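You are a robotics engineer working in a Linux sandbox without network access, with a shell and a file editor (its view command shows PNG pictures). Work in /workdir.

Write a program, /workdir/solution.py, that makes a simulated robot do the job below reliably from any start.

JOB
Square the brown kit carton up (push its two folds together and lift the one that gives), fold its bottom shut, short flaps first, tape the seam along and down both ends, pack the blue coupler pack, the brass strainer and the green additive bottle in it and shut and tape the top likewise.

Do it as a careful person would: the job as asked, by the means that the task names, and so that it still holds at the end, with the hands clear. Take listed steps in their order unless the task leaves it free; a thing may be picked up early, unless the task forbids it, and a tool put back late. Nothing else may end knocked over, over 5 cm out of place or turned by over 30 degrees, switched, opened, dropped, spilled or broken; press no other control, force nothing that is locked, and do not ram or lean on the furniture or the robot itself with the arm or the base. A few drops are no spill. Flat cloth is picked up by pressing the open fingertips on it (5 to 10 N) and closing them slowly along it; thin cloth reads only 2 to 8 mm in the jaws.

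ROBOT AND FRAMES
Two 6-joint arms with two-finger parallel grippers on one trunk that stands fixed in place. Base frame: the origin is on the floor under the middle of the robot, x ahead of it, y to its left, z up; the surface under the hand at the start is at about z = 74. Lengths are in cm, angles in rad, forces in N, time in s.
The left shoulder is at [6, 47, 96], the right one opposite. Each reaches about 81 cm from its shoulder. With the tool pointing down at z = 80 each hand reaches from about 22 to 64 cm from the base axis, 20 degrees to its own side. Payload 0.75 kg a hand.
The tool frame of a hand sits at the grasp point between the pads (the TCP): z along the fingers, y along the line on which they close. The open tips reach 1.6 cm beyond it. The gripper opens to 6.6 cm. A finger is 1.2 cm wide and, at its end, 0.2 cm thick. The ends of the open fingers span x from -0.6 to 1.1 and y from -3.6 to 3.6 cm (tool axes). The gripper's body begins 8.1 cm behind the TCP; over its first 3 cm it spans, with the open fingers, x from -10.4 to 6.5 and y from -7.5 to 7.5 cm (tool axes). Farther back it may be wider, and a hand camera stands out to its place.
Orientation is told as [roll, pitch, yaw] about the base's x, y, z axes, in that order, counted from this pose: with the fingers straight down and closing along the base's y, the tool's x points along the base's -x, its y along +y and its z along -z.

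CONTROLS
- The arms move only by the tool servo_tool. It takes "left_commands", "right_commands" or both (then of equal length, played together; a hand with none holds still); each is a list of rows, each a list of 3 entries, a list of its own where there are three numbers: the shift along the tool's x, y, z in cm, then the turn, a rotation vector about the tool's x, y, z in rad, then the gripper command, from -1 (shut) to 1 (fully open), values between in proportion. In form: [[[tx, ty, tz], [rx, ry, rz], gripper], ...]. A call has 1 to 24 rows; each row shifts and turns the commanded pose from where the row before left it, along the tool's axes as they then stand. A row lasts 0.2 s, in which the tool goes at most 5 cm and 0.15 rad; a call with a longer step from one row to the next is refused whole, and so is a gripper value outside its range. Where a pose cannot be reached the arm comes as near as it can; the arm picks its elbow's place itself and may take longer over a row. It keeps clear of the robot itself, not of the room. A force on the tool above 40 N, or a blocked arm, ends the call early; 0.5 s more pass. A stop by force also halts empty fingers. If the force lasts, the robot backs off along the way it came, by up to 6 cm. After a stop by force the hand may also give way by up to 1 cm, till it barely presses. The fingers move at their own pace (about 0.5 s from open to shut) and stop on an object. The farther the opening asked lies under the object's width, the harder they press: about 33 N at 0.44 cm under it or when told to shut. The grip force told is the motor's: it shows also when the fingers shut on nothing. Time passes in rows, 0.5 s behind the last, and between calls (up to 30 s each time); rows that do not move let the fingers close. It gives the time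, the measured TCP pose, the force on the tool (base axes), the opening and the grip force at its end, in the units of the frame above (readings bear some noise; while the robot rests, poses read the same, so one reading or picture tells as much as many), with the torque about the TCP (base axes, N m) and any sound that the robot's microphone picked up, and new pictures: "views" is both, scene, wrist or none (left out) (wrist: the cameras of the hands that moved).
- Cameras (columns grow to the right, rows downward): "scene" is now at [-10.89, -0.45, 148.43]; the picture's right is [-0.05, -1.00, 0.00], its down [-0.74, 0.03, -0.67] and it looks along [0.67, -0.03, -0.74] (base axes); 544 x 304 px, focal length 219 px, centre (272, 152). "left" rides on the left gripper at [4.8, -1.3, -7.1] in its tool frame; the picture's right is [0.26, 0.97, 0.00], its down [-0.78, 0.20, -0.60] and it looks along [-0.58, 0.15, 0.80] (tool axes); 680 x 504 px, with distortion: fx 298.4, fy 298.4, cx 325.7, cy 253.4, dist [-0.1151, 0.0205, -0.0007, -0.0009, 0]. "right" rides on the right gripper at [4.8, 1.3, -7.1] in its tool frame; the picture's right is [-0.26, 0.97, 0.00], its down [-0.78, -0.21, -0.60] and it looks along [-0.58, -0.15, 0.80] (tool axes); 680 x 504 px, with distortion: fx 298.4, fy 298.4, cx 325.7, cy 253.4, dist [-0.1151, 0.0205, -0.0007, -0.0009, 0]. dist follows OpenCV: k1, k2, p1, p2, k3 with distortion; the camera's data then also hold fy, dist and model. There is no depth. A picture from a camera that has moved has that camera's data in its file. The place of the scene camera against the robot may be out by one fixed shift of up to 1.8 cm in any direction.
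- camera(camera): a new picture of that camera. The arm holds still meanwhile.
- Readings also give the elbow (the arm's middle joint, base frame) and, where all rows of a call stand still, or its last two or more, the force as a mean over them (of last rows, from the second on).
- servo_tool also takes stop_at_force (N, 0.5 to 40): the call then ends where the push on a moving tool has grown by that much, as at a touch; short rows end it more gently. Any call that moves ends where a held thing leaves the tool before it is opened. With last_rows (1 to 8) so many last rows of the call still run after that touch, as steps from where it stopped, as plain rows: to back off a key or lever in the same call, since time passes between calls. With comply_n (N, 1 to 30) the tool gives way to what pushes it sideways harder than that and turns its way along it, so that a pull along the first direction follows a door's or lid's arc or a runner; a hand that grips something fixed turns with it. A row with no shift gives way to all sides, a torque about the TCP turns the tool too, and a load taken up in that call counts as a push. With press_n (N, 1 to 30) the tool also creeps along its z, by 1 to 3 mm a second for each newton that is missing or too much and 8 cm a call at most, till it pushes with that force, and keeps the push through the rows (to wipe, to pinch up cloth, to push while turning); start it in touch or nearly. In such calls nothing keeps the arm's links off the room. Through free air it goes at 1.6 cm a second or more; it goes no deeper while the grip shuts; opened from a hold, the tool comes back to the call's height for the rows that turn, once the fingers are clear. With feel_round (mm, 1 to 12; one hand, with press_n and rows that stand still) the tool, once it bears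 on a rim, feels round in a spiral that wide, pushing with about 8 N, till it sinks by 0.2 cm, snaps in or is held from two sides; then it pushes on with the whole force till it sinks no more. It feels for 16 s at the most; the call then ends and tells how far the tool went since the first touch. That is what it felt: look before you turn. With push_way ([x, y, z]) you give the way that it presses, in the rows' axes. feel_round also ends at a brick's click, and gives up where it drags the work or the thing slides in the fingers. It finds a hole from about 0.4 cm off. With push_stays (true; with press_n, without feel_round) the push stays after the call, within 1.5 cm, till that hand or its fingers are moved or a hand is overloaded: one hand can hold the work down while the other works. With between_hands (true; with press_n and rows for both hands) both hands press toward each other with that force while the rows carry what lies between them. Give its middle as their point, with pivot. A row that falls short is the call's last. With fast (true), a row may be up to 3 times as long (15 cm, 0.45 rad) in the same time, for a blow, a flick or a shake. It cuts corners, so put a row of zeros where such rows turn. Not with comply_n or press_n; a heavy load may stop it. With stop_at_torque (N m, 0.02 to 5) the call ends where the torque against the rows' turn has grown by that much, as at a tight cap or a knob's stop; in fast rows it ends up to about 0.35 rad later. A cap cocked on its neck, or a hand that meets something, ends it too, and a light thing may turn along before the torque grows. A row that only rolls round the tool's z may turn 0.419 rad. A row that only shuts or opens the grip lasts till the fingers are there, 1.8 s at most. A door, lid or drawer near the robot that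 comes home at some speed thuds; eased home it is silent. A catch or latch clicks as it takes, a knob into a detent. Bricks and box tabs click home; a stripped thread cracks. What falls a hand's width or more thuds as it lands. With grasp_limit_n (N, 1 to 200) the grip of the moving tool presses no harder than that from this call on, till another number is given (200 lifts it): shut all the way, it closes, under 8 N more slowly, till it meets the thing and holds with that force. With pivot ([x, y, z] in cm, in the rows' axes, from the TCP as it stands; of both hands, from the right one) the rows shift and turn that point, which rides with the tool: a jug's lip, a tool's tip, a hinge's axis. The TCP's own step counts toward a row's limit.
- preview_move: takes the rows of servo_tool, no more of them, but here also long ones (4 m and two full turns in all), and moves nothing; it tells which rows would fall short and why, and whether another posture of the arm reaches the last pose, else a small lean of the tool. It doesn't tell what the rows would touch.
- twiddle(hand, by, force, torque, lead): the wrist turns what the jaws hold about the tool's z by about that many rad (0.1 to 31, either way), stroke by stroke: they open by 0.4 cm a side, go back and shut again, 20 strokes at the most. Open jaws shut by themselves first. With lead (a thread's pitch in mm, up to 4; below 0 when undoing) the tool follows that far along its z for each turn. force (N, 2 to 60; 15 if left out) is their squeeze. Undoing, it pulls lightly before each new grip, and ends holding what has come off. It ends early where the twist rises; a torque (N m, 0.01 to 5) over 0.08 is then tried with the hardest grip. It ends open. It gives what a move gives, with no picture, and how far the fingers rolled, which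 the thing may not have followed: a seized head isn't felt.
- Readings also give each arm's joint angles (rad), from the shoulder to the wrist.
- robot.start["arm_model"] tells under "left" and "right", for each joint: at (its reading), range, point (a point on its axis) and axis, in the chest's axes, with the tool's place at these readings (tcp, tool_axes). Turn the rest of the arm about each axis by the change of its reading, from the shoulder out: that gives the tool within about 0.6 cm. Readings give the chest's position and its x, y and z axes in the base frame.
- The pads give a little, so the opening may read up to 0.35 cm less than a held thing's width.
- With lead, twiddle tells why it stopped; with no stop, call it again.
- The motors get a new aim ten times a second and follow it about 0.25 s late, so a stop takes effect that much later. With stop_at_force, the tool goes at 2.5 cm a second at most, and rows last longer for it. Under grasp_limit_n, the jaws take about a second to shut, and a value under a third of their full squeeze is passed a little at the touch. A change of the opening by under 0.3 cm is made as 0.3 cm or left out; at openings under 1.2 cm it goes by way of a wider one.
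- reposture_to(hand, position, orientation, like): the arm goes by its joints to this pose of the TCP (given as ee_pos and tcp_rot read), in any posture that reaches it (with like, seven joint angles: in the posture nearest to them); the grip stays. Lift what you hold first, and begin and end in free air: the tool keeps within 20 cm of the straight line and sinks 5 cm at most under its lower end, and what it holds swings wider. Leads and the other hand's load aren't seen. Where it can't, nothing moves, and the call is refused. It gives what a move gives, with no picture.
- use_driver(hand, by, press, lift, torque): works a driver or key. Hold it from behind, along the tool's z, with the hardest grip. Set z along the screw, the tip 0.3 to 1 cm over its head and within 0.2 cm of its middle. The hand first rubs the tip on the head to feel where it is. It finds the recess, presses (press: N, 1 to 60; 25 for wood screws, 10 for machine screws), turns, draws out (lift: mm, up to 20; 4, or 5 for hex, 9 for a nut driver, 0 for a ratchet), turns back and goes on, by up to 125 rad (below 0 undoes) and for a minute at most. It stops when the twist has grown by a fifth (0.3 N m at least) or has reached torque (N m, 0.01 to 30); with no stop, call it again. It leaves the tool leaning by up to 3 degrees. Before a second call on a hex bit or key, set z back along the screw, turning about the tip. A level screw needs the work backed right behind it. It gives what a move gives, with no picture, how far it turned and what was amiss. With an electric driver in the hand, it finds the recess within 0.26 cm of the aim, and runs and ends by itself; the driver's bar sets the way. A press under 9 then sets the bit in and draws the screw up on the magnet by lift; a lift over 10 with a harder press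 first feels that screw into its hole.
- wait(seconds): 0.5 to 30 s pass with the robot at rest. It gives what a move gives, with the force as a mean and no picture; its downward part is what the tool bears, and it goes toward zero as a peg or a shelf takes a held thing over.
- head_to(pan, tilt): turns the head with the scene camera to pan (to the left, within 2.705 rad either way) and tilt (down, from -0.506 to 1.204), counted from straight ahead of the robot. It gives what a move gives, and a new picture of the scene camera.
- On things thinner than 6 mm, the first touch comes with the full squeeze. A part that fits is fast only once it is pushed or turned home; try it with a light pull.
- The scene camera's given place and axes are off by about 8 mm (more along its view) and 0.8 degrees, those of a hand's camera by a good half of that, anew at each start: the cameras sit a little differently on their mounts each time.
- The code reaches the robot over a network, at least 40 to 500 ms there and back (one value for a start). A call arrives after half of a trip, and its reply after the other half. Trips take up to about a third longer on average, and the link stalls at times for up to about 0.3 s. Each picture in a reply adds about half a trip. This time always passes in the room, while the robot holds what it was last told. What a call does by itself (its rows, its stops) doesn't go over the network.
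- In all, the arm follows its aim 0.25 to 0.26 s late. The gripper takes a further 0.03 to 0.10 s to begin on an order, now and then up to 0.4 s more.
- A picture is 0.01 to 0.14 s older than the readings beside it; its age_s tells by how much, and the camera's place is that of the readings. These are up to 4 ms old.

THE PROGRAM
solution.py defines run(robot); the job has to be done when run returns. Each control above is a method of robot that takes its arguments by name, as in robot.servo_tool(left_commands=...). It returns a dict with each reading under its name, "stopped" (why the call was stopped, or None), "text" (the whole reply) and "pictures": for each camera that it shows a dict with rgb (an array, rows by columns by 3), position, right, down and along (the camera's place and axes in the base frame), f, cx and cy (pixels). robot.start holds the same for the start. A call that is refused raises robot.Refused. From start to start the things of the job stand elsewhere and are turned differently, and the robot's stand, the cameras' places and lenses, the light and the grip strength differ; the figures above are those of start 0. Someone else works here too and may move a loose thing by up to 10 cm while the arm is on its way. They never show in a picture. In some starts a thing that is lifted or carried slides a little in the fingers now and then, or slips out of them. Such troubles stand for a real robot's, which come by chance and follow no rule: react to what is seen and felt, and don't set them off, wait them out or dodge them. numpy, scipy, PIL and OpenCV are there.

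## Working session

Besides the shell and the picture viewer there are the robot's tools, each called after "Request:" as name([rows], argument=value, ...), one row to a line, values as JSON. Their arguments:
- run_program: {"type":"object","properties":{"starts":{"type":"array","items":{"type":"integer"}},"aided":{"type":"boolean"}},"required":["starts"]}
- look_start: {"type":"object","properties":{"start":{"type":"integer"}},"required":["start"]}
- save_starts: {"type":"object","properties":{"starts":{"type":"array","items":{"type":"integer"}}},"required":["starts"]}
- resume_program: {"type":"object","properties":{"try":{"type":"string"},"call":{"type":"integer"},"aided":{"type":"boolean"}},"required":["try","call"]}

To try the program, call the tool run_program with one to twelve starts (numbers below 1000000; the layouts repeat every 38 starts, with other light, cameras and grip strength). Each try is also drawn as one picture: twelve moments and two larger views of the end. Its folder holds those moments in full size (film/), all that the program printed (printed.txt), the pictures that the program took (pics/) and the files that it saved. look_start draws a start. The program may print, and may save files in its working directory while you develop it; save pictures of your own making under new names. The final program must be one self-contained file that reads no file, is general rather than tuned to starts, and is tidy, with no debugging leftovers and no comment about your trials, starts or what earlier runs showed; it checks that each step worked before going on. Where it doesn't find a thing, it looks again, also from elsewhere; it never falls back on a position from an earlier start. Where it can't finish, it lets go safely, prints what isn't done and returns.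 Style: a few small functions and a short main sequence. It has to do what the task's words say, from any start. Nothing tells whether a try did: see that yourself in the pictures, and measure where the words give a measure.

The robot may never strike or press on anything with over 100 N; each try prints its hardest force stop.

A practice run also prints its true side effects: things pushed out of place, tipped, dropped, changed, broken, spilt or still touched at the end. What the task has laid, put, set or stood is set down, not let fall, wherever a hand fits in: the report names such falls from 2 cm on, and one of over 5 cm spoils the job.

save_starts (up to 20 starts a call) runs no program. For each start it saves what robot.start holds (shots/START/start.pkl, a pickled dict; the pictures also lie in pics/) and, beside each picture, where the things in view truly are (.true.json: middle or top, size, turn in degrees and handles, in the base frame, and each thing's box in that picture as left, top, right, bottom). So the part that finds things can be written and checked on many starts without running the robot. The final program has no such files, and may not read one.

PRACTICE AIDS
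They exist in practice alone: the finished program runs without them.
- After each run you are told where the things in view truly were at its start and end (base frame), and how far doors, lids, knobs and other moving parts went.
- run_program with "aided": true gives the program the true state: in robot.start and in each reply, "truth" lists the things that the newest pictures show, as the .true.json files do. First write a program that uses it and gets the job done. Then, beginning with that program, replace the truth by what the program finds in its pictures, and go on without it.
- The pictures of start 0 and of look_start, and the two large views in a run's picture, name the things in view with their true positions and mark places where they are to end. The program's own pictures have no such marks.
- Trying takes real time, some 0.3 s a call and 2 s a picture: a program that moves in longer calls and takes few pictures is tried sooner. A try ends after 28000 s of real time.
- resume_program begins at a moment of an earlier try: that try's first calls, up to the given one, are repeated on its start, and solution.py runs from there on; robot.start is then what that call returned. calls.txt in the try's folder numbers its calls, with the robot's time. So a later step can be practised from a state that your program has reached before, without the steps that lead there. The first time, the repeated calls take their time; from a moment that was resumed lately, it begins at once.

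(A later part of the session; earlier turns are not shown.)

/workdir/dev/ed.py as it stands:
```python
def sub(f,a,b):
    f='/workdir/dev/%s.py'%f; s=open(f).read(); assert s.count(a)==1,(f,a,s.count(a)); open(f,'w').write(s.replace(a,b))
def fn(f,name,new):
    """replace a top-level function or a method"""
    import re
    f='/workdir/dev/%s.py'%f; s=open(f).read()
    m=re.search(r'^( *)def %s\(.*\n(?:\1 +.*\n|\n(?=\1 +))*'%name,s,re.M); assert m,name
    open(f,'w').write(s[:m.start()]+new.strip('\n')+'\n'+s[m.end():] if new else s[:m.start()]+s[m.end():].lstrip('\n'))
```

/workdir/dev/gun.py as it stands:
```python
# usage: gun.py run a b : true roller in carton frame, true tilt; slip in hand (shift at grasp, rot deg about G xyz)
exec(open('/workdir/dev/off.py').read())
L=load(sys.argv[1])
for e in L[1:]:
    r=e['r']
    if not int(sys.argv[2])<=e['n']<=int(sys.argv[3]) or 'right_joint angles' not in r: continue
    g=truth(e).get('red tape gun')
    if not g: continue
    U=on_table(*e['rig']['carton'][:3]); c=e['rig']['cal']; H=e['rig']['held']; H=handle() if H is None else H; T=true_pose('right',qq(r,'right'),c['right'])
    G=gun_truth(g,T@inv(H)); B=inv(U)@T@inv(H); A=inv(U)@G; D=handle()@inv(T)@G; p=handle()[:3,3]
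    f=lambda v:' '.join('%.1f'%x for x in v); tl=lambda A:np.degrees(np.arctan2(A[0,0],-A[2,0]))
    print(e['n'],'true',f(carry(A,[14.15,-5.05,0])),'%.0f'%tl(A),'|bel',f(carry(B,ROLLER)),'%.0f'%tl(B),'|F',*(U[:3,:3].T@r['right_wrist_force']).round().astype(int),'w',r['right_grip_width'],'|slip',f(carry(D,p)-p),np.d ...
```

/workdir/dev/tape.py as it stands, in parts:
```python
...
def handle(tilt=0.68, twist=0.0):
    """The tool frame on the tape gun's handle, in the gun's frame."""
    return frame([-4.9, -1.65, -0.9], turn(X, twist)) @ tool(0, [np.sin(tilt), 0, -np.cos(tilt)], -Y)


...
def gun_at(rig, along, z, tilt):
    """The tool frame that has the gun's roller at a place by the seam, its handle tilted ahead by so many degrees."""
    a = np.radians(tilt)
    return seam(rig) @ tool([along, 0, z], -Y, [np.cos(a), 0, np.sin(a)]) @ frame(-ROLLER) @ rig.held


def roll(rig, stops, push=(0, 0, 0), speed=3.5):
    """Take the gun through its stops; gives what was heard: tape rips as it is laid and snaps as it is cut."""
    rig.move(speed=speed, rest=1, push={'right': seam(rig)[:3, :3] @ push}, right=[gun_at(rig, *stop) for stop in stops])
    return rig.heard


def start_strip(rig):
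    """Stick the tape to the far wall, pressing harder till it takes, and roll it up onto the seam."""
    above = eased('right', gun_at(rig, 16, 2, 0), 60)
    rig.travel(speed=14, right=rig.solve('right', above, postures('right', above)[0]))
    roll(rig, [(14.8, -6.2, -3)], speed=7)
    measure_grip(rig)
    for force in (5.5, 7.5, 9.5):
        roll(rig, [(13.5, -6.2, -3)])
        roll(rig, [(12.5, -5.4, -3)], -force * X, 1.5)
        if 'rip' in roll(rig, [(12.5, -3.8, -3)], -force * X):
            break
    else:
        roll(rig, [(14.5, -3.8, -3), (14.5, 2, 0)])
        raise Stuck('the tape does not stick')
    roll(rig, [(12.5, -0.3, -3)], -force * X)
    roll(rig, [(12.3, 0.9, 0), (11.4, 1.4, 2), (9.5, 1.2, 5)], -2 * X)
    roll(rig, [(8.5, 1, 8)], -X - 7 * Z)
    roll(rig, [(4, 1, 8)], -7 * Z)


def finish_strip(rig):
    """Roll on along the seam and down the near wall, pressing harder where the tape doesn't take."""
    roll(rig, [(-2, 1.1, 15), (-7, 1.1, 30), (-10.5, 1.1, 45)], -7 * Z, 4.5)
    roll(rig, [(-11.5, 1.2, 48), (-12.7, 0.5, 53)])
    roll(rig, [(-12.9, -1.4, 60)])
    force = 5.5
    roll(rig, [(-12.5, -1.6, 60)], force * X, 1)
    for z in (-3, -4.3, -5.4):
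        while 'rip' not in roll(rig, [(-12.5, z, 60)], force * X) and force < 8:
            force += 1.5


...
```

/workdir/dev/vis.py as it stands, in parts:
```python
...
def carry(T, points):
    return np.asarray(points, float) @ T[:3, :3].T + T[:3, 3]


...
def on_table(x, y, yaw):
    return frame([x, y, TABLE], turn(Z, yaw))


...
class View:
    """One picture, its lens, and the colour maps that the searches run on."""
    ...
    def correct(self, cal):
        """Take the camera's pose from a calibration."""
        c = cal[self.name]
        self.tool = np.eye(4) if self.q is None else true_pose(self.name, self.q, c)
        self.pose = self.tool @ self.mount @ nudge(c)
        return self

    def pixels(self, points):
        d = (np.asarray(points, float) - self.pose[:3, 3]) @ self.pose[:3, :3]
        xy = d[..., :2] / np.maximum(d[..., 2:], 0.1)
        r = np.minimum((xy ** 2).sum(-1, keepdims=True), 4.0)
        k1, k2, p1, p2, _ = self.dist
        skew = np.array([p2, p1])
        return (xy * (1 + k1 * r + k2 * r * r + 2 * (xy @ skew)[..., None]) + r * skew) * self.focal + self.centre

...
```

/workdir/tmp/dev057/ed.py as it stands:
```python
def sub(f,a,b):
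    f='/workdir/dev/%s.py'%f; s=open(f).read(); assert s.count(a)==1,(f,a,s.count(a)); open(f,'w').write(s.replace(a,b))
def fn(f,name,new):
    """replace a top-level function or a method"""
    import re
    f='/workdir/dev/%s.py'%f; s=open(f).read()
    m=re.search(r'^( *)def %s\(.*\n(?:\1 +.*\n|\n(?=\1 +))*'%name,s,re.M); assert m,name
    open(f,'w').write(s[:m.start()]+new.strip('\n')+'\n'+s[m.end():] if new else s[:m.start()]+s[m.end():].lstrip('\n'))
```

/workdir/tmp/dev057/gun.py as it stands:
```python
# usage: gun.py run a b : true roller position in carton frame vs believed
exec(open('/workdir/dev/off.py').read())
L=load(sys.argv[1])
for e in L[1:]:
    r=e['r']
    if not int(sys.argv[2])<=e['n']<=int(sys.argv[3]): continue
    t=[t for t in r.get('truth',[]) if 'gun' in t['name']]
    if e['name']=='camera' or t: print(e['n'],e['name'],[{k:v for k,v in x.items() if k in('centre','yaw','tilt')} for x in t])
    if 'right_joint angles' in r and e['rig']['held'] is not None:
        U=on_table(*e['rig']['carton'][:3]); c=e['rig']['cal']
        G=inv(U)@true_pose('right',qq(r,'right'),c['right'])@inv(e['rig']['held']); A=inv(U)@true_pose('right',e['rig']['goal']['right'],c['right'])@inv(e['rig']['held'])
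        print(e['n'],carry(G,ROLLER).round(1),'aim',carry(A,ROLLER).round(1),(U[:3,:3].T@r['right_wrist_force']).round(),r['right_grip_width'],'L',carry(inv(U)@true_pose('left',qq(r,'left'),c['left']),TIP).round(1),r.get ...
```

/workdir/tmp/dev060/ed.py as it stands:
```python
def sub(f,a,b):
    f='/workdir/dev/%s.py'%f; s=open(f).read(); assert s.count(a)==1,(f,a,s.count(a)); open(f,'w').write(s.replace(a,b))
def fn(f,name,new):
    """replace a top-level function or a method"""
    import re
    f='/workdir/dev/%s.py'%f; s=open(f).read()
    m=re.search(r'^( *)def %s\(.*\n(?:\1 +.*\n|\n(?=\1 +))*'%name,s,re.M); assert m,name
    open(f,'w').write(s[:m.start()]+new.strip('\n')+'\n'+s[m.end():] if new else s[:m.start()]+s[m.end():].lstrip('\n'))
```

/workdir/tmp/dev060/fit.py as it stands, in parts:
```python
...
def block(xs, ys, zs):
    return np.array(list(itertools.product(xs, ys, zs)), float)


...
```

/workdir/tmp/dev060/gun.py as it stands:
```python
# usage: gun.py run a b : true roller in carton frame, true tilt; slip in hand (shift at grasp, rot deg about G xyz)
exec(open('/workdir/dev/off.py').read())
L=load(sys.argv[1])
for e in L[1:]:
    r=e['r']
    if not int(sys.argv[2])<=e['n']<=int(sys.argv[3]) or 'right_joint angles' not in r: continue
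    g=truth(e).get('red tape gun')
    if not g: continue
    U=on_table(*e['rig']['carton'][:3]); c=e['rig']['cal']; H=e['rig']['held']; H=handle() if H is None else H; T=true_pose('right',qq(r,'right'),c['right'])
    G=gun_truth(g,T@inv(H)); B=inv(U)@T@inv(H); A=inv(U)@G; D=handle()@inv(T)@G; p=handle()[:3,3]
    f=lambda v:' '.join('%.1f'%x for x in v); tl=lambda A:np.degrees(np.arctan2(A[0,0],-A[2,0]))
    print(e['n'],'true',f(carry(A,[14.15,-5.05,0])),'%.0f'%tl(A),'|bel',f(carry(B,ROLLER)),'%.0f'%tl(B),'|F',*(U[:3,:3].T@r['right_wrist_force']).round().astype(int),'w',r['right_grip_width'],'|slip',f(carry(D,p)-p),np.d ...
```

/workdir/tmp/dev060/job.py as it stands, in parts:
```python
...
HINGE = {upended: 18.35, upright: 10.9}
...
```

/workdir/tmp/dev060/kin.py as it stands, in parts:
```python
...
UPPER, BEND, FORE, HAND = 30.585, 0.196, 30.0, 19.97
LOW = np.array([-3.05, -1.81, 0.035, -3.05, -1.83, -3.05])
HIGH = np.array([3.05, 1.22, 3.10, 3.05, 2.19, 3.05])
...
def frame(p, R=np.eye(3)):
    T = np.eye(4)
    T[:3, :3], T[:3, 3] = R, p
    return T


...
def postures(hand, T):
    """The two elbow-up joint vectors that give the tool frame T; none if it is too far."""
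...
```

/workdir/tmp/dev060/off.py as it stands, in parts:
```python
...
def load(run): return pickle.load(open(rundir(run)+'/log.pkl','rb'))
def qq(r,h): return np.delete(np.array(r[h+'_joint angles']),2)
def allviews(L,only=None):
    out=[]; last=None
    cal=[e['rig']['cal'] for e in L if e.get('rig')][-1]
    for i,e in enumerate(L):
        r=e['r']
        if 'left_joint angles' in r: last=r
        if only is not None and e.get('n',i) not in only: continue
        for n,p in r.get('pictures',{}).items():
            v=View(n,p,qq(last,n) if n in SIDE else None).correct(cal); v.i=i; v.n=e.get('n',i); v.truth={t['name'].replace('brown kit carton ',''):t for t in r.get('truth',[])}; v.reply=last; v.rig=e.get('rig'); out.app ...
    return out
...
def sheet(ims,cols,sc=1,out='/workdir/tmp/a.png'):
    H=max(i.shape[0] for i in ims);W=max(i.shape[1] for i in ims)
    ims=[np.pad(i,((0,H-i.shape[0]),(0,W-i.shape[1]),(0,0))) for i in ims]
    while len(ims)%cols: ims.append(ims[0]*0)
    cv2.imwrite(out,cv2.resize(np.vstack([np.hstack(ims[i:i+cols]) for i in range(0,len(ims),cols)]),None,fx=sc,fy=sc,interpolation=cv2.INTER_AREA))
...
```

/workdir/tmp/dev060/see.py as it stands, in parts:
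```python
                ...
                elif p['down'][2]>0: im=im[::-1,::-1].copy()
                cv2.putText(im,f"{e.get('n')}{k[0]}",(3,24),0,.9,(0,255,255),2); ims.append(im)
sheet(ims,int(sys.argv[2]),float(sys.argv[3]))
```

```bash
cd /workdir; python3 dev/gun.py 61.2 144 176; python3 - <<'E'
exec(open('/workdir/dev/off.py').read())
L=load('61.2'); ns=[n[0] for n in L[0]['notes'] if n[1]=='band'][::2]; print(ns)
ims=[]
for e in L[1:]:
    if e['n'] in ns:
        p=e['r']['pictures']['scene']; im=p['rgb'][:,:,::-1].copy()
        v=View('scene',p,None); u=v.pixels([37,-5,88]); w=p['f']*.55
        im=cv2.resize(cv2.getRectSubPix(im,(int(w),int(w*504/680)),tuple(u)),(680,504),interpolation=cv2.INTER_CUBIC)
        cv2.putText(im,f"{e.get('n')}",(3,24),0,.9,(0,255,255),2); ims.append(im)
sheet(ims,3,.6)
E
```

```text
144 true 14.5 0.7 12.9 -2 |bel 13.5 0.2 13.2 -3 |F -6 -7 -7 w 2.2 |slip -0.5 0.8 -0.2 [ 3 10  0] 
145 true 13.2 0.7 12.3 -2 |bel 11.8 0.2 12.8 -5 |F 11 8 -2 w 2.2 |slip -0.5 0.6 -0.2 [ 1 10  2] 
146 true 13.2 1.0 14.9 -1 |bel 11.5 0.3 15.4 -4 |F -3 -8 -8 w 2.23 |slip -0.5 0.7 -0.3 [ 4 10  3] 
147 true 14.7 0.7 12.8 -2 |bel 13.7 0.2 13.1 -3 |F 1 1 -2 w 2.2 |slip -0.4 0.7 -0.2 [ 2 10  1] 
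148 true 13.0 0.7 12.2 -1 |bel 11.0 0.4 12.8 -5 |F 11 7 -2 w 2.25 |slip -0.4 0.6 -0.2 [-1 10  4] 
149 true 12.8 1.0 14.3 -1 |bel 10.7 0.4 15.0 -5 |F -1 -5 -7 w 2.27 |slip -0.4 0.5 -0.3 [ 1 11  5] rip
150 true 12.9 1.2 18.2 -0 |bel 10.6 0.4 18.9 -5 |F -3 -8 -9 w 2.27 |slip -0.4 0.5 -0.3 [ 5 11  5] rip
151 true 12.2 0.7 19.7 10 |bel 9.9 0.2 20.1 5 |F 10 8 1 w 2.27 |slip -0.3 0.4 -0.4 [ 1 10  5] 
152 true 12.4 0.2 19.2 15 |bel 9.9 -0.4 19.6 10 |F 9 6 4 w 2.27 |slip -0.2 0.5 -0.4 [ 3 10  5] rip
153 true 11.6 -2.0 20.0 23 |bel 7.0 -0.7 19.7 12 |F 10 5 5 w 2.5 |slip -0.1 0.5 -0.5 [-8  5 11] 
154 true 9.9 -1.9 19.9 21 |bel 5.6 -0.3 19.7 10 |F 5 5 4 w 2.48 |slip -0.2 0.4 -0.4 [-10   4  11] 
155 true 9.8 -2.0 19.9 21 |bel 5.6 -0.3 19.7 10 |F 6 3 3 w 2.48 |slip -0.2 0.4 -0.4 [-8  4 11] 
156 true -5.7 -3.0 20.4 44 |bel -8.6 -0.2 19.1 36 |F 1 0 0 w 2.38 |slip 0.2 0.3 -0.7 [-6  0  8] snap
157 true -8.5 -2.9 20.4 51 |bel -11.0 -0.3 19.1 44 |F 3 -5 -3 w 2.35 |slip 0.2 0.2 -0.7 [-5  0  7] 
158 true -11.1 -1.8 20.1 56 |bel -12.4 0.1 20.1 54 |F 3 -4 -3 w 2.2 |slip 0.4 0.1 -0.6 [0 2 2] 
159 true -10.8 -1.7 20.2 66 |bel -12.2 0.4 19.6 63 |F -1 1 5 w 2.23 |slip 0.4 -0.0 -0.7 [-1  2  3] 
160 true -9.2 -1.9 20.1 68 |bel -10.5 0.2 19.6 65 |F -3 5 2 w 2.23 |slip 0.4 -0.0 -0.6 [-1  2  3] 
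161 true -8.5 -2.3 20.2 71 |bel -10.2 0.1 18.8 66 |F -1 2 5 w 2.3 |slip 0.4 0.1 -0.6 [-1  1  5] 
162 true -8.2 -2.4 20.2 72 |bel -10.0 0.2 18.7 66 |F -1 0 4 w 2.3 |slip 0.4 -0.0 -0.6 [-1  0  6] 
163 true -7.8 -2.6 20.4 73 |bel -9.7 0.1 18.6 66 |F -2 1 4 w 2.3 |slip 0.5 0.1 -0.6 [-1  0  6] 
164 true -7.7 -4.1 20.5 76 |bel -9.5 0.1 17.6 66 |F 0 1 4 w 2.38 |slip 0.4 0.0 -0.7 [-5 -5  8] 
165 true -7.7 -4.9 20.5 79 |bel -9.3 0.1 16.7 67 |F -1 3 5 w 2.45 |slip 0.3 0.1 -0.7 [-7 -8 10] 
166 true -7.3 -6.4 20.7 73 |bel -9.8 0.1 15.9 56 |F -2 3 2 w 2.55 |slip 0.3 0.1 -0.8 [-11 -13  13] 
167 true -6.8 -6.8 20.6 66 |bel -9.7 0.2 15.8 49 |F -3 4 4 w 2.58 |slip 0.3 0.2 -0.8 [-10 -15  13] 
168 true -6.5 -6.9 20.8 60 |bel -9.9 0.3 16.1 43 |F -1 -1 1 w 2.58 |slip 0.2 0.2 -0.7 [-11 -15  13] 
169 true -6.8 -7.3 20.8 58 |bel -10.2 -0.0 16.2 42 |F 2 -1 -3 w 2.55 |slip 0.2 0.2 -0.8 [-10 -16  13] 
170 true -8.9 -7.8 20.7 66 |bel -10.3 -0.2 16.7 54 |F 3 -4 -2 w 2.4 |slip 0.2 0.2 -0.7 [ -8 -16   9] 
171 true -8.0 -7.8 20.8 55 |bel -10.1 0.2 16.9 43 |F 0 0 -2 w 2.38 |slip 0.3 0.3 -0.8 [ -9 -18   9] 
172 true -8.3 -8.4 20.6 43 |bel -10.5 0.2 17.0 33 |F 0 0 -3 w 2.35 |slip 0.1 0.4 -0.8 [ -8 -19   7] 
173 true -13.5 -8.7 20.6 39 |bel -15.5 0.2 17.2 29 |F 3 -5 -4 w 2.35 |slip 0.1 0.3 -0.8 [ -8 -20   7] 
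174 true -3.6 -31.2 21.5 28 |bel -3.5 -28.9 22.0 30 |F 0 2 -2 w 2.2 |slip 0.2 0.3 -0.2 [ 3  1 -2] 
175 true -3.6 -31.4 21.5 28 |bel -3.4 -29.0 22.1 30 |F -1 3 -1 w 2.2 |slip 0.2 0.2 -0.3 [ 0  2 -2] 
176 true -3.6 -31.3 21.3 28 |bel -3.6 -29.0 21.9 30 |F 0 -1 -4 w 2.2 |slip 0.3 0.3 -0.3 [ 2  2 -2] 
[191, 255, 269, 327, 501, 563]
```

View /workdir/tmp/a.png

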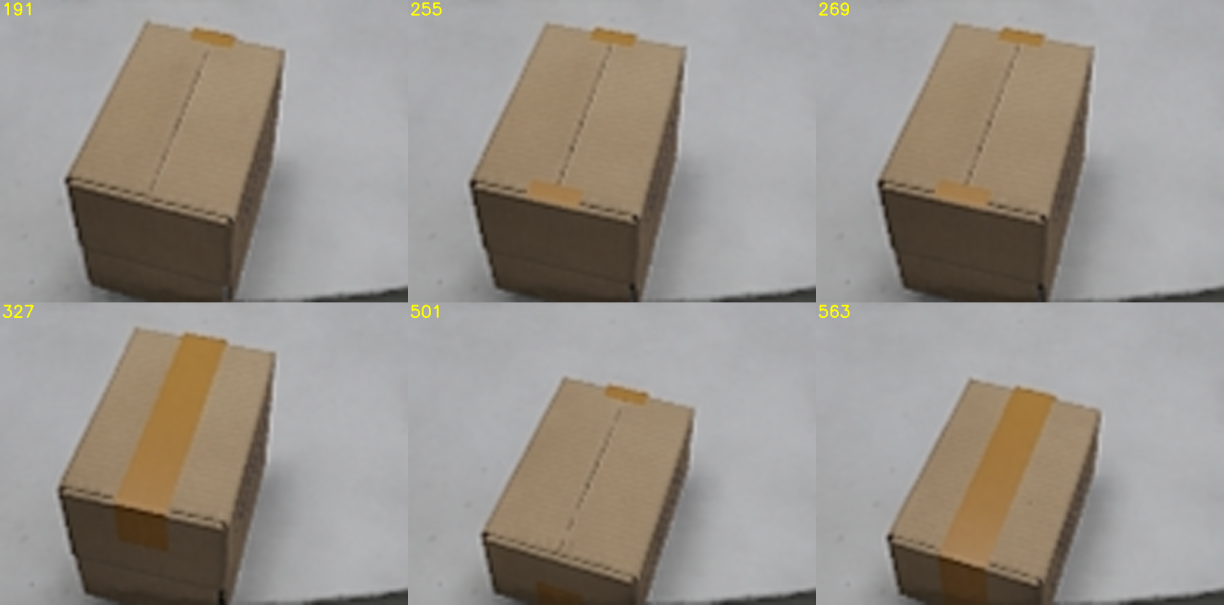

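```bash
cd /workdir; python3 - <<'E'
exec(open('dev/ed.py').read())
sub('tape','''def start_strip(rig):''','''def lay(rig, stops, way, force):
    """Roll through the stops, pressing harder wherever the tape isn't heard to take."""
    most = force + 3
    for stop in stops:
        while 'rip' not in roll(rig, [stop], force * way) and force < most:
            force += 1.5


def start_strip(rig):''')
sub('tape','''    roll(rig, [(12.5, -0.3, -3)], -force * X)
    roll(rig, [(12.3, 0.9, 0), (11.4, 1.4, 2), (9.5, 1.2, 5)], -2 * X)
    roll(rig, [(8.5, 1, 8)], -X - 7 * Z)
    roll(rig, [(4, 1, 8)], -7 * Z)
''','''    roll(rig, [(12.5, -0.3, -3)], -force * X)
    roll(rig, [(13, 0.2, -3)], speed=1.5)
    roll(rig, [(12.8, 2.4, 0), (9.2, 2.4, 6)])
    roll(rig, [(8.8, 1, 8)], -X - 7 * Z, 2)
    lay(rig, [(6.5, 1, 8), (4, 1, 8)], -Z, 7)
''')
fn('tape','finish_strip','''
def finish_strip(rig):
    """Roll on along the seam, pass round the edge without pressing, and roll down the near wall."""
    lay(rig, [(-1.5, 1.1, 15), (-6.5, 1.1, 30), (-10.7, 1.1, 45)], -Z, 7)
    roll(rig, [(-11.7, 1.5, 48)], speed=2)
    roll(rig, [(-13.9, 1.3, 53), (-13.9, -1.3, 60), (-13.2, -1.4, 60)])
    roll(rig, [(-12.5, -1.6, 60)], 5.5 * X, 1)
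    lay(rig, [(-12.5, z, 60) for z in (-3, -4.3, -5.4)], X, 5.5)
''')
E
python3 dev/gun.py 61.2 212 236 | cut -c1-130;echo; python3 dev/gun.py 61.2 300 312; LAST=4 ./mk -r 58.2 107 main
```

```text
212 true 15.7 3.9 12.6 -3 |bel 14.9 -0.1 12.6 -3 |F -2 0 -4 w 2.2 |slip -0.3 0.6 -0.4 [ 0 11  0] 
214 true 14.4 0.6 12.8 -2 |bel 13.4 0.2 13.1 -3 |F -6 -7 -8 w 2.2 |slip -0.3 0.7 -0.3 [ 2 11  0] 
215 true 13.1 0.6 12.4 -2 |bel 11.5 -0.1 12.8 -5 |F 9 7 -4 w 2.2 |slip -0.3 0.6 -0.4 [ 3 11  3] 
216 true 12.9 0.6 14.3 -2 |bel 11.3 0.1 14.8 -5 |F -2 -4 -7 w 2.23 |slip -0.3 0.7 -0.4 [ 3 11  3] 
217 true 14.6 0.2 12.8 -2 |bel 13.5 0.1 13.1 -3 |F 1 0 -3 w 2.2 |slip -0.2 0.6 -0.3 [-2 11  1] 
218 true 13.1 0.9 12.3 -1 |bel 11.0 0.2 13.0 -5 |F 9 6 -2 w 2.25 |slip -0.2 0.6 -0.5 [ 5 11  4] 
219 true 13.0 0.7 14.2 -0 |bel 10.6 0.2 14.9 -6 |F -1 -5 -8 w 2.27 |slip -0.2 0.6 -0.5 [ 3 11  5] rip
220 true 12.9 0.7 18.2 0 |bel 10.7 0.4 19.0 -5 |F -2 -7 -8 w 2.27 |slip -0.2 0.5 -0.4 [-1 11  5] rip
221 true 11.9 0.5 19.7 10 |bel 9.7 0.0 20.2 5 |F 7 7 1 w 2.25 |slip -0.0 0.5 -0.6 [ 1 11  5] 
222 true 12.2 0.2 19.4 15 |bel 9.8 -0.5 19.7 10 |F 7 6 5 w 2.25 |slip -0.0 0.6 -0.6 [ 2 11  5] rip
223 true 9.8 -1.8 20.2 21 |bel 5.5 -0.3 20.1 10 |F 3 5 5 w 2.52 |slip 0.1 0.4 -0.6 [-10   6  11] 
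224 true 9.2 -1.7 20.2 20 |bel 4.9 -0.1 20.1 10 |F 3 4 3 w 2.5 |slip 0.1 0.6 -0.6 [-10   5  11] 
225 true 9.1 -1.6 20.2 20 |bel 4.8 -0.1 20.1 10 |F 3 3 4 w 2.5 |slip 0.1 0.5 -0.6 [-7  5 11] 
226 true -5.3 -1.8 20.3 44 |bel -8.4 -0.4 19.3 36 |F 2 -4 -2 w 2.38 |slip 0.5 0.3 -0.8 [-6  6  8] snap
227 true -8.2 -1.1 20.1 50 |bel -10.9 -0.2 19.4 44 |F 3 -4 -3 w 2.33 |slip 0.6 0.2 -0.9 [-4  7  7] 
228 true -11.7 -0.4 19.5 54 |bel -12.8 -0.1 20.0 53 |F 2 -4 -4 w 2.2 |slip 0.7 0.2 -0.8 [1 8 0] 
229 true -11.9 -0.2 19.3 63 |bel -13.3 0.4 19.5 62 |F -7 1 6 w 2.2 |slip 0.8 0.0 -0.6 [0 8 1] rip
230 true -11.3 -0.1 19.7 64 |bel -12.8 0.6 19.8 63 |F -15 6 5 w 2.2 |slip 0.8 0.0 -0.6 [1 7 1] 
231 true -11.5 -0.1 19.5 65 |bel -12.7 1.2 19.6 64 |F -16 2 14 w 2.2 |slip 0.7 -0.0 -0.7 [0 5 1] 
232 true -11.4 -0.1 19.5 65 |bel -12.8 1.1 19.5 64 |F -17 1 13 w 2.2 |slip 0.7 0.1 -0.7 [0 6 1] 
233 true -11.2 -0.1 19.8 67 |bel -12.7 1.2 19.6 65 |F -17 1 12 w 2.2 |slip 0.7 0.1 -0.7 [1 5 2] 
234 true -11.0 -0.1 19.6 68 |bel -12.6 1.4 19.2 65 |F -21 3 15 w 2.2 |slip 0.7 -0.0 -0.7 [0 5 3] 
235 true -10.6 -0.3 19.7 73 |bel -12.8 1.4 17.9 66 |F -21 2 14 w 2.35 |slip 0.5 -0.1 -0.6 [1 4 7] 
236 true -10.5 -0.3 19.8 62 |bel -13.0 1.5 18.3 54 |F -18 6 15 w 2.35 |slip 0.4 0.2 -0.6 [0 4 7] 

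300 true 5.3 0.5 19.9 9 |bel 4.5 -0.0 20.4 9 |F 4 4 6 w 2.2 |slip -0.1 0.6 -0.5 [ 2 10  0] 
301 true -6.6 0.7 20.0 39 |bel -8.0 -0.0 20.2 37 |F 2 0 4 w 2.2 |slip 0.1 0.3 -0.7 [2 9 2] rip, rip,
302 true -8.9 0.6 20.0 47 |bel -10.2 -0.0 20.1 45 |F 3 -5 2 w 2.2 |slip 0.1 0.1 -0.7 [1 9 2] rip
303 true -11.8 0.5 19.2 53 |bel -12.8 -0.2 19.5 53 |F 3 -5 -5 w 2.2 |slip 0.2 0.2 -0.7 [ 1 10  0] 
304 true -12.1 0.3 17.4 60 |bel -13.1 -0.3 17.6 60 |F -1 -1 -3 w 2.2 |slip 0.2 0.1 -0.7 [1 9 0] 
305 true -12.2 0.3 15.8 56 |bel -12.1 -0.3 17.4 61 |F -7 3 -4 w 2.3 |slip 0.3 0.2 -0.8 [ 0  9 -5] rip
306 true -12.2 0.4 14.7 55 |bel -12.0 -0.1 16.5 61 |F -5 1 -1 w 2.3 |slip 0.5 0.2 -0.7 [ 0  9 -6] rip
307 true -12.2 0.4 13.4 55 |bel -12.0 -0.2 15.1 61 |F -6 2 -2 w 2.33 |slip 0.4 0.3 -0.8 [ 0  9 -6] 
308 true -12.2 0.4 13.3 55 |bel -12.0 -0.2 15.1 61 |F -6 -1 -2 w 2.33 |slip 0.4 0.2 -0.8 [ 0  9 -6] 
309 true -12.3 0.5 13.1 55 |bel -11.8 -0.2 15.0 61 |F -9 0 -2 w 2.35 |slip 0.3 0.3 -0.7 [ 1  9 -7] 
310 true -12.2 0.4 12.2 55 |bel -11.7 -0.2 14.2 62 |F -8 1 -2 w 2.38 |slip 0.3 0.2 -0.7 [ 2  9 -7] 
311 true -12.2 0.3 11.7 45 |bel -11.5 -0.3 13.5 52 |F -6 7 -5 w 2.38 |slip 0.4 0.3 -0.8 [ 3  9 -7] 
312 true -12.6 0.6 12.3 38 |bel -11.6 -0.1 14.0 45 |F -7 7 -2 w 2.38 |slip 0.3 0.4 -0.7 [ 3  9 -7] 
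resume runs/058_start2 107
[4@108] [end@182]
[ 0.  0. -0.] [0.] [0.]
dry done
```

Request:
resume_program(try="058_start2", call=107, aided=true)

```text
start 2: the program ran to its end; ended at 536 s after 132 calls; force stops 0; side effects: none; picture: runs/062_start2/film.png
truly, at the start (base frame, cm): brown kit carton middle [44.3, -7.4, 74.2], turned -65.0 degrees; blue coupler pack middle [35.1, 26.2, 75.7], turned -92.0 degrees; brown kit carton inside top [39.8, -9.5, 81.8], turned -65.0 degrees; brass strainer middle [43.2, 18.4, 75.2], turned 28.0 degrees; green additive bottle middle [54.5, 10.9, 77.9], turned 151.0 degrees; brown kit carton left bottom flap middle [34.7, -7.9, 74.8], turned to 0.0 degrees (shut 90.0, open 0.0); brown kit carton front bottom flap middle [35.8, -11.3, 74.2], turned to 0.0 degrees (shut 90.0, open 0.0); brown kit carton back bottom flap middle [42.0, -24.9, 75.1], turned to 0.0 degrees (shut 90.0, open 0.0); brown kit carton left wall middle [42.8, -4.2, 74.8], turned to 2.0 degrees (shut 90.0, open 0.0); brown kit carton back wall middle [50.5, -21.0, 75.1], turned to 178.0 degrees (shut 90.0, open 0.0); brown kit carton left top flap middle [51.0, -0.5, 74.8], turned to 0.0 degrees (shut 90.0, open 0.0); brown kit carton front top flap middle [52.8, -3.5, 74.2], turned to 0.0 degrees (shut 90.0, open 0.0); brown kit carton back top flap middle [59.1, -17.1, 75.1], turned to 0.0 degrees (shut 90.0, open 0.0); red tape gun middle [46.4, -43.8, 76.9], turned 5.0 degrees
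truly, at the end (base frame, cm): brown kit carton middle [34.1, 14.0, 87.1], turned -14.0 degrees; blue coupler pack middle [35.1, 38.5, 75.7], turned -90.0 degrees; brass strainer middle [45.8, 38.4, 75.2], turned 0.0 degrees; green additive bottle middle [56.9, 38.3, 77.9], turned 178.0 degrees; brown kit carton back bottom flap middle [37.6, 25.8, 95.0], turned to 53.4 degrees (shut 90.0, open 0.0); brown kit carton back wall middle [38.4, 28.8, 87.1], turned to 92.2 degrees (shut 90.0, open 0.0); brown kit carton left bottom flap middle [29.1, 23.0, 92.1], turned to 92.7 degrees (shut 90.0, open 0.0); brown kit carton right bottom flap middle [43.5, 19.7, 91.8], turned to 97.9 degrees (shut 90.0, open 0.0); brown kit carton front bottom flap middle [34.9, 17.0, 95.0], turned to 53.3 degrees (shut 90.0, open 0.0); brown kit carton left wall middle [25.4, 24.1, 87.1], turned to 87.8 degrees (shut 90.0, open 0.0); brown kit carton back top flap middle [38.3, 28.6, 77.8], turned to 2.0 degrees (shut 90.0, open 0.0); brown kit carton left top flap middle [25.4, 24.1, 78.2], turned to -0.0 degrees (shut 90.0, open 0.0); brown kit carton front top flap middle [34.1, 14.0, 77.8], turned to 0.2 degrees (shut 90.0, open 0.0)
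truly, parts that move: brown kit carton left bottom flap turns from 90 (shut) to 0 (open) degrees: 0 at the start, 0 to 156.3 on the way, 92.7 at the end; brown kit carton front bottom flap turns from 90 (shut) to 0 (open) degrees: 0 at the start, 0 to 90.4 on the way, 53.3 at the end; brown kit carton back bottom flap turns from 90 (shut) to 0 (open) degrees: 0 at the start, 0 to 90.5 on the way, 53.4 at the end; brown kit carton left wall turns from 90 (shut) to 0 (open) degrees: 2 at the start, 2 to 89.9 on the way, 87.8 at the end; brown kit carton back wall turns from 90 (shut) to 0 (open) degrees: 178 at the start, 90.1 to 178 on the way, 92.2 at the end; brown kit carton left top flap turns from 90 (shut) to 0 (open) degrees: 0 at the start, 0 to 0 on the way, -0 at the end; brown kit carton front top flap turns from 90 (shut) to 0 (open) degrees: 0 at the start, -1.2 to 2.6 on the way, 0.2 at the end; brown kit carton back top flap turns from 90 (shut) to 0 (open) degrees: 0 at the start, -1 to 3 on the way, 2 at the end
[4@108] Trouble: the right hand cannot reach [ 55.   -8.8 111.4].
  at 150 ['shut:1410', 'tape:1369', 'start_strip:1337', 'roll:1310', 'move:432', '<genexpr>:432', 'attempt:417', 'plan:387', 'track:379']
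  STOPPED 153 stopped in row 5 (right hand): the arm was blocked; the commanded pose is now the measured one
  STOPPED 159 stopped in row 9 (right hand): the force on the tool changed by as much as was asked; the commanded pose now lies on the row's line, as far along as the tool got
Trouble: the tape gun is not to be seen.
  at 182 ['shut:1410', 'tape:1367', 'take_gun:1248']
Trouble: the tape gun is not to be seen.
  at 207 ['shut:1410', 'tape:1367', 'take_gun:1248']
Trouble: the tape gun is not to be seen.
  at 232 ['shut:1410', 'tape:1367', 'take_gun:1248']
GAVE UP
[-0.18  0.   -3.63]
```

```bash
cd /workdir; python3 dev/gun.py 62.2 146 162 | cut -c1-130; cat > tmp/reach.py <<'E'
exec(open('/workdir/dev/off.py').read())
class R: pass
r=R()
for SE in ((38,-5,-.4),(38,-7,-.4),(37.5,-8,-.4),(38,-5,-.5),(37.5,-7,-.5)):
  for shape in (upended,upright):
    out=[]
    for pitch in (0,.2):
        r.carton=np.array(SE); r.shape=shape; r.held=handle(.68+pitch)
        for st in ((16,2,0),(14.8,-6.2,-3),(13,.2,-3),(12.8,2.4,0),(12.8,2.4,8),(-12.5,-5.4,60),(-17,17.5-HINGE[shape],30)):
            T=gun_at(r,*st); d=np.linalg.norm(carry(T,-HAND*Z)-[6,-47,96]); p=postures('right',T)
            out.append('%.1f'%d+('' if not p else '(%.2f)'%np.minimum(p[0]-LOW,HIGH-p[0])[[0,1,3,4,5]].min()))
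        out.append('|')
    print(SE,shape.__name__,*out)
E
python3 tmp/reach.py; head -12 dev/off.py
```

```text
146 true 13.0 1.0 14.6 -2 |bel 11.5 0.3 14.9 -4 |F -4 -6 -9 w 2.2 |slip -0.5 0.6 -0.4 [ 4 11  2] 
147 true 14.6 0.3 12.6 -2 |bel 13.5 0.2 12.9 -3 |F 2 2 -2 w 2.2 |slip -0.3 0.6 -0.3 [-2 11  2] 
148 true 12.9 0.7 12.1 -2 |bel 11.1 0.4 12.6 -6 |F 10 8 -4 w 2.23 |slip -0.3 0.6 -0.4 [-1 11  4] 
149 true 12.9 0.9 14.8 -1 |bel 10.8 0.4 15.4 -5 |F -2 -9 -8 w 2.25 |slip -0.3 0.6 -0.4 [ 1 11  4] rip
150 true 13.0 0.9 18.2 -0 |bel 10.7 0.6 18.8 -5 |F -1 -8 -10 w 2.25 |slip -0.3 0.5 -0.4 [ 0 11  5] rip
151 true 12.7 1.0 18.2 -1 |bel 10.6 0.6 18.9 -6 |F -3 -7 -10 w 2.25 |slip -0.3 0.5 -0.4 [ 2 11  5] 
152 true 12.7 0.8 16.8 -2 |bel 10.7 0.3 17.4 -6 |F 7 7 0 w 2.25 |slip -0.4 0.5 -0.4 [ 1 12  4] 
153 true 13.0 0.4 15.5 -8 |bel 11.2 -0.0 16.3 -12 |F -6 -6 -6 w 2.23 |slip -0.3 0.5 -0.4 [ 3 11  4] rip
154 true 12.9 0.3 15.9 -8 |bel 11.2 -0.0 16.5 -12 |F -4 -4 -6 w 2.23 |slip -0.4 0.6 -0.3 [ 1 11  3] 
155 true 12.9 0.4 15.7 -8 |bel 11.2 -0.0 16.3 -12 |F 1 0 -4 w 2.23 |slip -0.4 0.6 -0.3 [ 3 11  3] 
156 true 12.9 0.4 15.6 -8 |bel 11.0 -3.6 16.8 -13 |F 1 0 -4 w 2.23 |slip -0.4 0.6 -0.3 [ 3 11  3] 
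157 true 12.3 0.5 15.9 -10 |bel 11.0 -3.6 16.8 -13 |F 0 0 -4 w 2.2 |slip -0.4 0.6 -0.4 [ 3 11  1] 
158 true 12.5 0.5 1.3 -10 |bel 11.0 -3.6 2.4 -13 |F 2 1 -2 w 2.2 |slip -0.3 0.7 -0.4 [ 2 11  2] snap
159 true 10.0 1.5 1.0 -19 |bel 10.7 -2.3 0.8 -15 |F 1 1 0 w 2.33 |slip -0.4 0.7 -0.4 [ 1 10 -6] 
160 true 10.0 1.5 1.0 -19 |bel 10.6 -2.3 0.8 -15 |F 0 1 0 w 2.3 |slip -0.4 0.8 -0.4 [ 1 10 -6] 
161 true 10.0 1.5 1.1 -20 |bel 10.5 -2.4 0.8 -15 |F 2 2 -1 w 2.3 |slip -0.5 0.8 -0.4 [ 0 10 -6] 
162 true 2.9 6.3 1.2 -38 |bel 10.7 -2.5 0.8 -15 |F 0 0 -1 w 6.55 |slip 4.0 -0.9 -2.3 [  8  15 -27] 
(38, -5, -0.4) upended 57.5(0.72) 53.8(0.73) 55.6(0.78) 55.9(0.81) 53.8(0.92) 45.2(0.79) 47.1(1.07) | 60.8 57.0(0.63) 59.0(0.62) 59.3(0.64) 57.2(0.80) 49.1(0.70) 51.1(0.97) |
(38, -5, -0.4) upright 53.9(0.75) 51.2(0.68) 52.3(0.78) 52.2(0.83) 50.0(0.92) 44.2(0.65) 47.1(1.07) | 57.1(0.65) 54.2(0.62) 55.5(0.69) 55.5(0.74) 53.2(0.85) 47.9(0.58) 51.1(0.97) |
(38, -7, -0.4) upended 56.8(0.76) 53.0(0.77) 54.9(0.81) 55.2(0.85) 53.0(0.96) 43.3(0.85) 45.4(1.14) | 60.0(0.56) 56.2(0.68) 58.2(0.68) 58.5(0.71) 56.3(0.86) 47.2(0.76) 49.4(1.04) |
(38, -7, -0.4) upright 53.2(0.78) 50.5(0.71) 51.5(0.81) 51.4(0.86) 49.1(0.96) 42.2(0.70) 45.4(1.14) | 56.3(0.69) 53.4(0.66) 54.7(0.73) 54.6(0.78) 52.2(0.89) 46.0(0.63) 49.4(1.04) |
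(37.5, -8, -0.4) upended 56.0(0.80) 52.3(0.80) 54.2(0.85) 54.4(0.89) 52.2(1.00) 42.5(0.87) 44.6(1.17) | 59.3(0.64) 55.4(0.72) 57.5(0.73) 57.8(0.76) 55.5(0.90) 46.4(0.79) 48.6(1.07) |
(37.5, -8, -0.4) upright 52.4(0.81) 49.6(0.74) 50.7(0.84) 50.6(0.89) 48.2(0.99) 41.3(0.72) 44.6(1.17) | 55.5(0.73) 52.5(0.69) 53.9(0.77) 53.8(0.82) 51.4(0.93) 45.1(0.66) 48.6(1.07) |
(38, -5, -0.5) upended 55.4(0.83) 51.5(0.83) 53.6(0.87) 54.1(0.91) 52.4(0.99) 49.0(0.67) 50.0(0.96) | 58.9(0.68) 54.9(0.74) 57.2(0.75) 57.7(0.77) 55.9(0.88) 53.0(0.57) 53.9(0.84) |
(38, -5, -0.5) upright 51.7(0.84) 48.9(0.77) 50.1(0.86) 50.3(0.91) 48.4(0.98) 48.1(0.55) 50.0(0.96) | 55.1(0.75) 52.0(0.71) 53.5(0.78) 53.7(0.82) 51.8(0.91) 51.9(0.46) 53.9(0.84) |
(37.5, -7, -0.5) upended 54.3(0.89) 50.4(0.87) 52.5(0.93) 53.0(0.96) 51.2(1.05) 47.2(0.73) 48.3(1.03) | 57.8(0.75) 53.7(0.79) 56.0(0.81) 56.5(0.84) 54.7(0.94) 51.1(0.63) 52.2(0.92) |
(37.5, -7, -0.5) upright 50.6(0.89) 47.7(0.81) 49.0(0.90) 49.1(0.95) 47.1(1.03) 46.2(0.60) 48.3(1.03) | 53.9(0.81) 50.8(0.76) 52.3(0.83) 52.5(0.88) 50.5(0.97) 50.0(0.52) 52.2(0.92) |
# offline helpers
import os; os.environ["OPENBLAS_NUM_THREADS"]="1"
import pickle,json,sys,time,glob
for _f in open('/workdir/dev/BASE').read().split(): exec(open(f'/workdir/dev/{_f}.py').read())
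np.set_printoptions(suppress=True,linewidth=200,precision=2)
def rundir(run):
    n,_,s=str(run).partition('.'); return sorted(glob.glob(f'/workdir/runs/{int(n):03d}_start{s or "*"}'))[0]
def load(run): return pickle.load(open(rundir(run)+'/log.pkl','rb'))
def qq(r,h): return np.delete(np.array(r[h+'_joint angles']),2)
def allviews(L,only=None):
    out=[]; last=None
    cal=[e['rig']['cal'] for e in L if e.get('rig')][-1]
```

View /workdir/runs/062_start2/film.png

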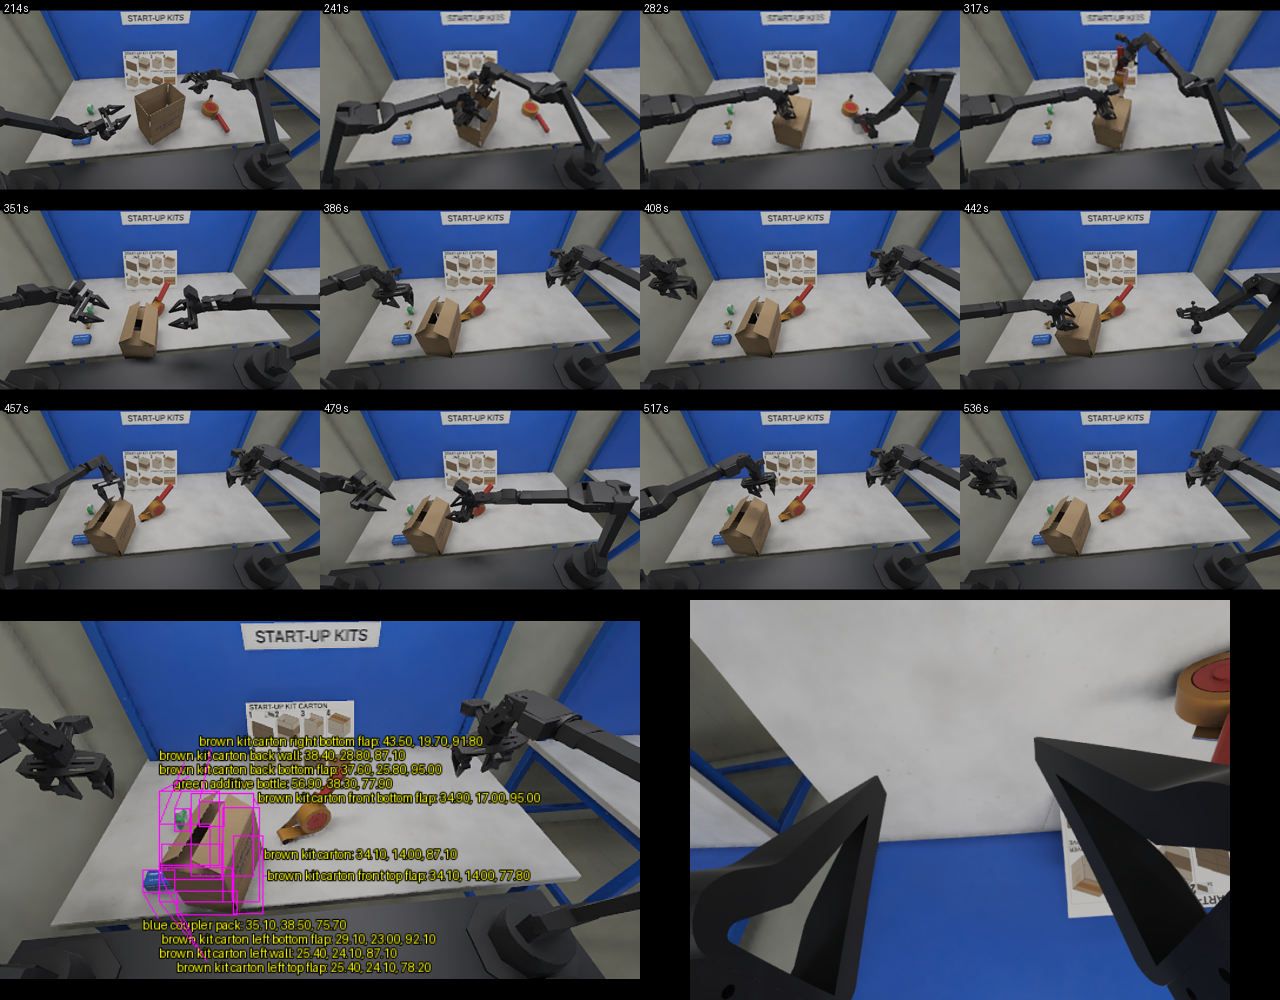

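```bash
cd /workdir; python3 - <<'E'
exec(open('/workdir/dev/off.py').read())
for run in ('58.7','58.3','61.2','62.2'):
    L=load(run); N=L[0]['notes']
    for i,n in enumerate(N):
        if n[1]=='measure_grip':
            print(run,*[m[2] for m in N[max(i-4,0):i] if m[1]=='locate'],sep=' | ')
for s in range(38):
    t={t['name']:t for t in json.load(open(glob.glob(f'shots/{s}/pics/*scene.true.json')[0]))['things']} if 0 else None
print(open(glob.glob('shots/0/pics/*scene.true.json')[0]).read()[:300])
E
```

```text
58.7 | upended 0.89 [40.34 -7.12] [-61.   0.   1.   4.   4.] | upended 0.75 [37.83 -5.02] [-22.  90.   0.  90.   2.] | upended 0.79 [37.67 -4.85] [-20.  90.  90.  90.  90.] | upended 0.75 [37.46 -4.81] [-20.  90.  90.  90.  90.]
58.7 | upright 0.74 [36.89 -2.03] [-19.   0. -46.   1. -52.] | upright 0.91 [37.66 -5.13] [-24.  90. -47.  90. -52.] | upright 0.96 [37.67 -5.  ] [-23.  90.  90.  90.  90.] | upright 0.96 [37.61 -4.93] [-23.  90.  90.  90.  90.]
58.3 | upended 0.93 [40.16 -6.66] [-63.  -0.   1.   2.   1.] | upended 0.80 [38.34 -4.86] [-23.  90.   1.  90.   1.] | upended 0.91 [38.   -4.75] [-22.  90.  90.  90.  90.] | upended 0.84 [37.93 -4.65] [-22.  90.  90.  90.  90.]
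58.3 | upright 0.79 [37.25 -2.19] [-20.   0. -51.  -0. -51.] | upright 0.87 [37.69 -5.22] [-24.  90. -51.  90. -51.] | upright 0.89 [37.75 -5.24] [-24.  90.  90.  90.  90.] | upright 0.91 [37.69 -5.16] [-25.  90.  90.  90.  90.]
58.3 | upright 0.44 [37.85 -4.73] [-21.  90. -48.  90. -49.] | upright 0.96 [37.44 -5.04] [-24.  90.  90.  89.  85.] | upright 0.87 [37.71 -5.06] [-25.  90.  90.  90.  90.] | upright 0.85 [37.62 -4.93] [-25.  90.  90.  90.  90.]
61.2 | upended 0.80 [40.43 -7.07] [-60.   1.   1.   2.   2.] | upended 0.79 [38.25 -5.13] [-21.  90.   0.  90.   1.] | upended 0.75 [38.22 -4.82] [-20.  90.  90.  90.  90.] | upended 0.95 [38.11 -4.74] [-20.  90.  90.  90.  90.]
61.2 | upended 1.03 [36.21 -3.94] [-21.  90.  90.  90.  86.] | upended 1.08 [36.24 -3.84] [-21.  90.  90.  90.  90.] | upended 1.07 [36.14 -3.75] [-21.  90.  90.  90.  90.]
61.2 | upended 1.04 [36.2  -3.44] [-20.  90.  90.  90.  85.] | upended 1.07 [36.22 -3.47] [-19.  90.  90.  90.  90.] | upended 1.10 [36.07 -3.32] [-19.  90.  90.  90.  90.]
61.2 | upright 0.88 [37.33 -2.03] [-20.   0. -52.   1. -48.] | upright 0.99 [37.72 -5.4 ] [-23.  90. -52.  90. -48.] | upright 1.03 [37.73 -5.39] [-23.  90.  90.  90.  90.] | upright 1.03 [37.62 -5.26] [-23.  90.  90.  90.  90.]
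61.2 | upright 1.11 [35.   -4.09] [-24.  90.  90.  88.  84.] | upright 1.12 [35.02 -4.08] [-24.  90.  90.  90.  90.] | upright 1.15 [34.89 -3.95] [-23.  90.  90.  90.  90.]
62.2 | upended 0.85 [40.44 -7.06] [-60.   1.   1.   2.   2.] | upended 0.91 [38.16 -5.22] [-22.  90.   0.  90.   1.] | upended 0.85 [38.65 -3.64] [-21.  90.  90.  90.  90.] | upended 0.91 [38.5  -3.47] [-21.  90.  90.  90.  90.]
{"time_s": 0.0, "things": [{"name": "brown kit carton", "centre": [38.8, -14.6, 74.2], "size": [22.0, 11.1, 0.4], "yaw": -91.0, "tilt": 0, "foot_top_z": [74.0, 74.3]}, {"name": "blue coupler pack", "centre": [55.1, 21.7, 75.7], "size": [9.0, 4.8, 3.4], "yaw": 148.0, "tilt": 0, "foot_top_z": [74.0, 7
```

```bash
cd /workdir; cat > dev/tails.py <<'E'
# unrolled picture of the seam track: near wall (scene), top (scene), far wall (wrist); 1 cm ticks
exec(open('/workdir/dev/off.py').read())
rows=[]
for run in sys.argv[1:]:
    L=load(run); ns=[n[0] for n in L[0]['notes'] if n[1]=='band']; E={e['n']:e for e in L[1:]}
    for a,b in zip(ns[::2],ns[1::2]):
        st=E[b]['rig']; top=HINGE[globals()[st['shape']]]+.55; S=on_table(*st['carton'][:3])@frame(top*Z)
        vs=View('scene',E[a]['r']['pictures']['scene'],None).correct(st['cal']); vw=View('right',E[b]['r']['pictures']['right'],qq(E[b]['r'],'right')).correct(st['cal'])
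        ys=np.arange(-5,5,.08)
        def patch(v,P):
            px=v.pixels(carry(S,P[None]+ys[:,None,None]*Y)).astype(np.float32); return cv2.remap(v.rgb[:,:,::-1].copy(),px[...,0],px[...,1],cv2.INTER_CUBIC)
        d=np.arange(0,12,.08); s=np.arange(-11.36,11.36,.08)
        im=np.hstack([patch(vs,block([-11.36],[0],-d[::-1])),patch(vs,block(s,[0],[0])),patch(vw,block([11.36],[0],-d))])
        for k in range(0,12,1):
            for x in (149-int(k/.08),150+len(s)+int(k/.08)): im[:(14 if k%5==0 else 7),x]=255
        cv2.putText(im,f'{run} {a}',(200,18),0,.55,(255,255,255),1); rows.append(im)
if len(rows)%2: rows.append(rows[0]*0)
cv2.imwrite('tmp/a.png',np.vstack([np.hstack(rows[i:i+2]) for i in range(0,len(rows),2)]))
E
python3 dev/tails.py 58.7 58.3 61.2
```

```text
(no output)
```

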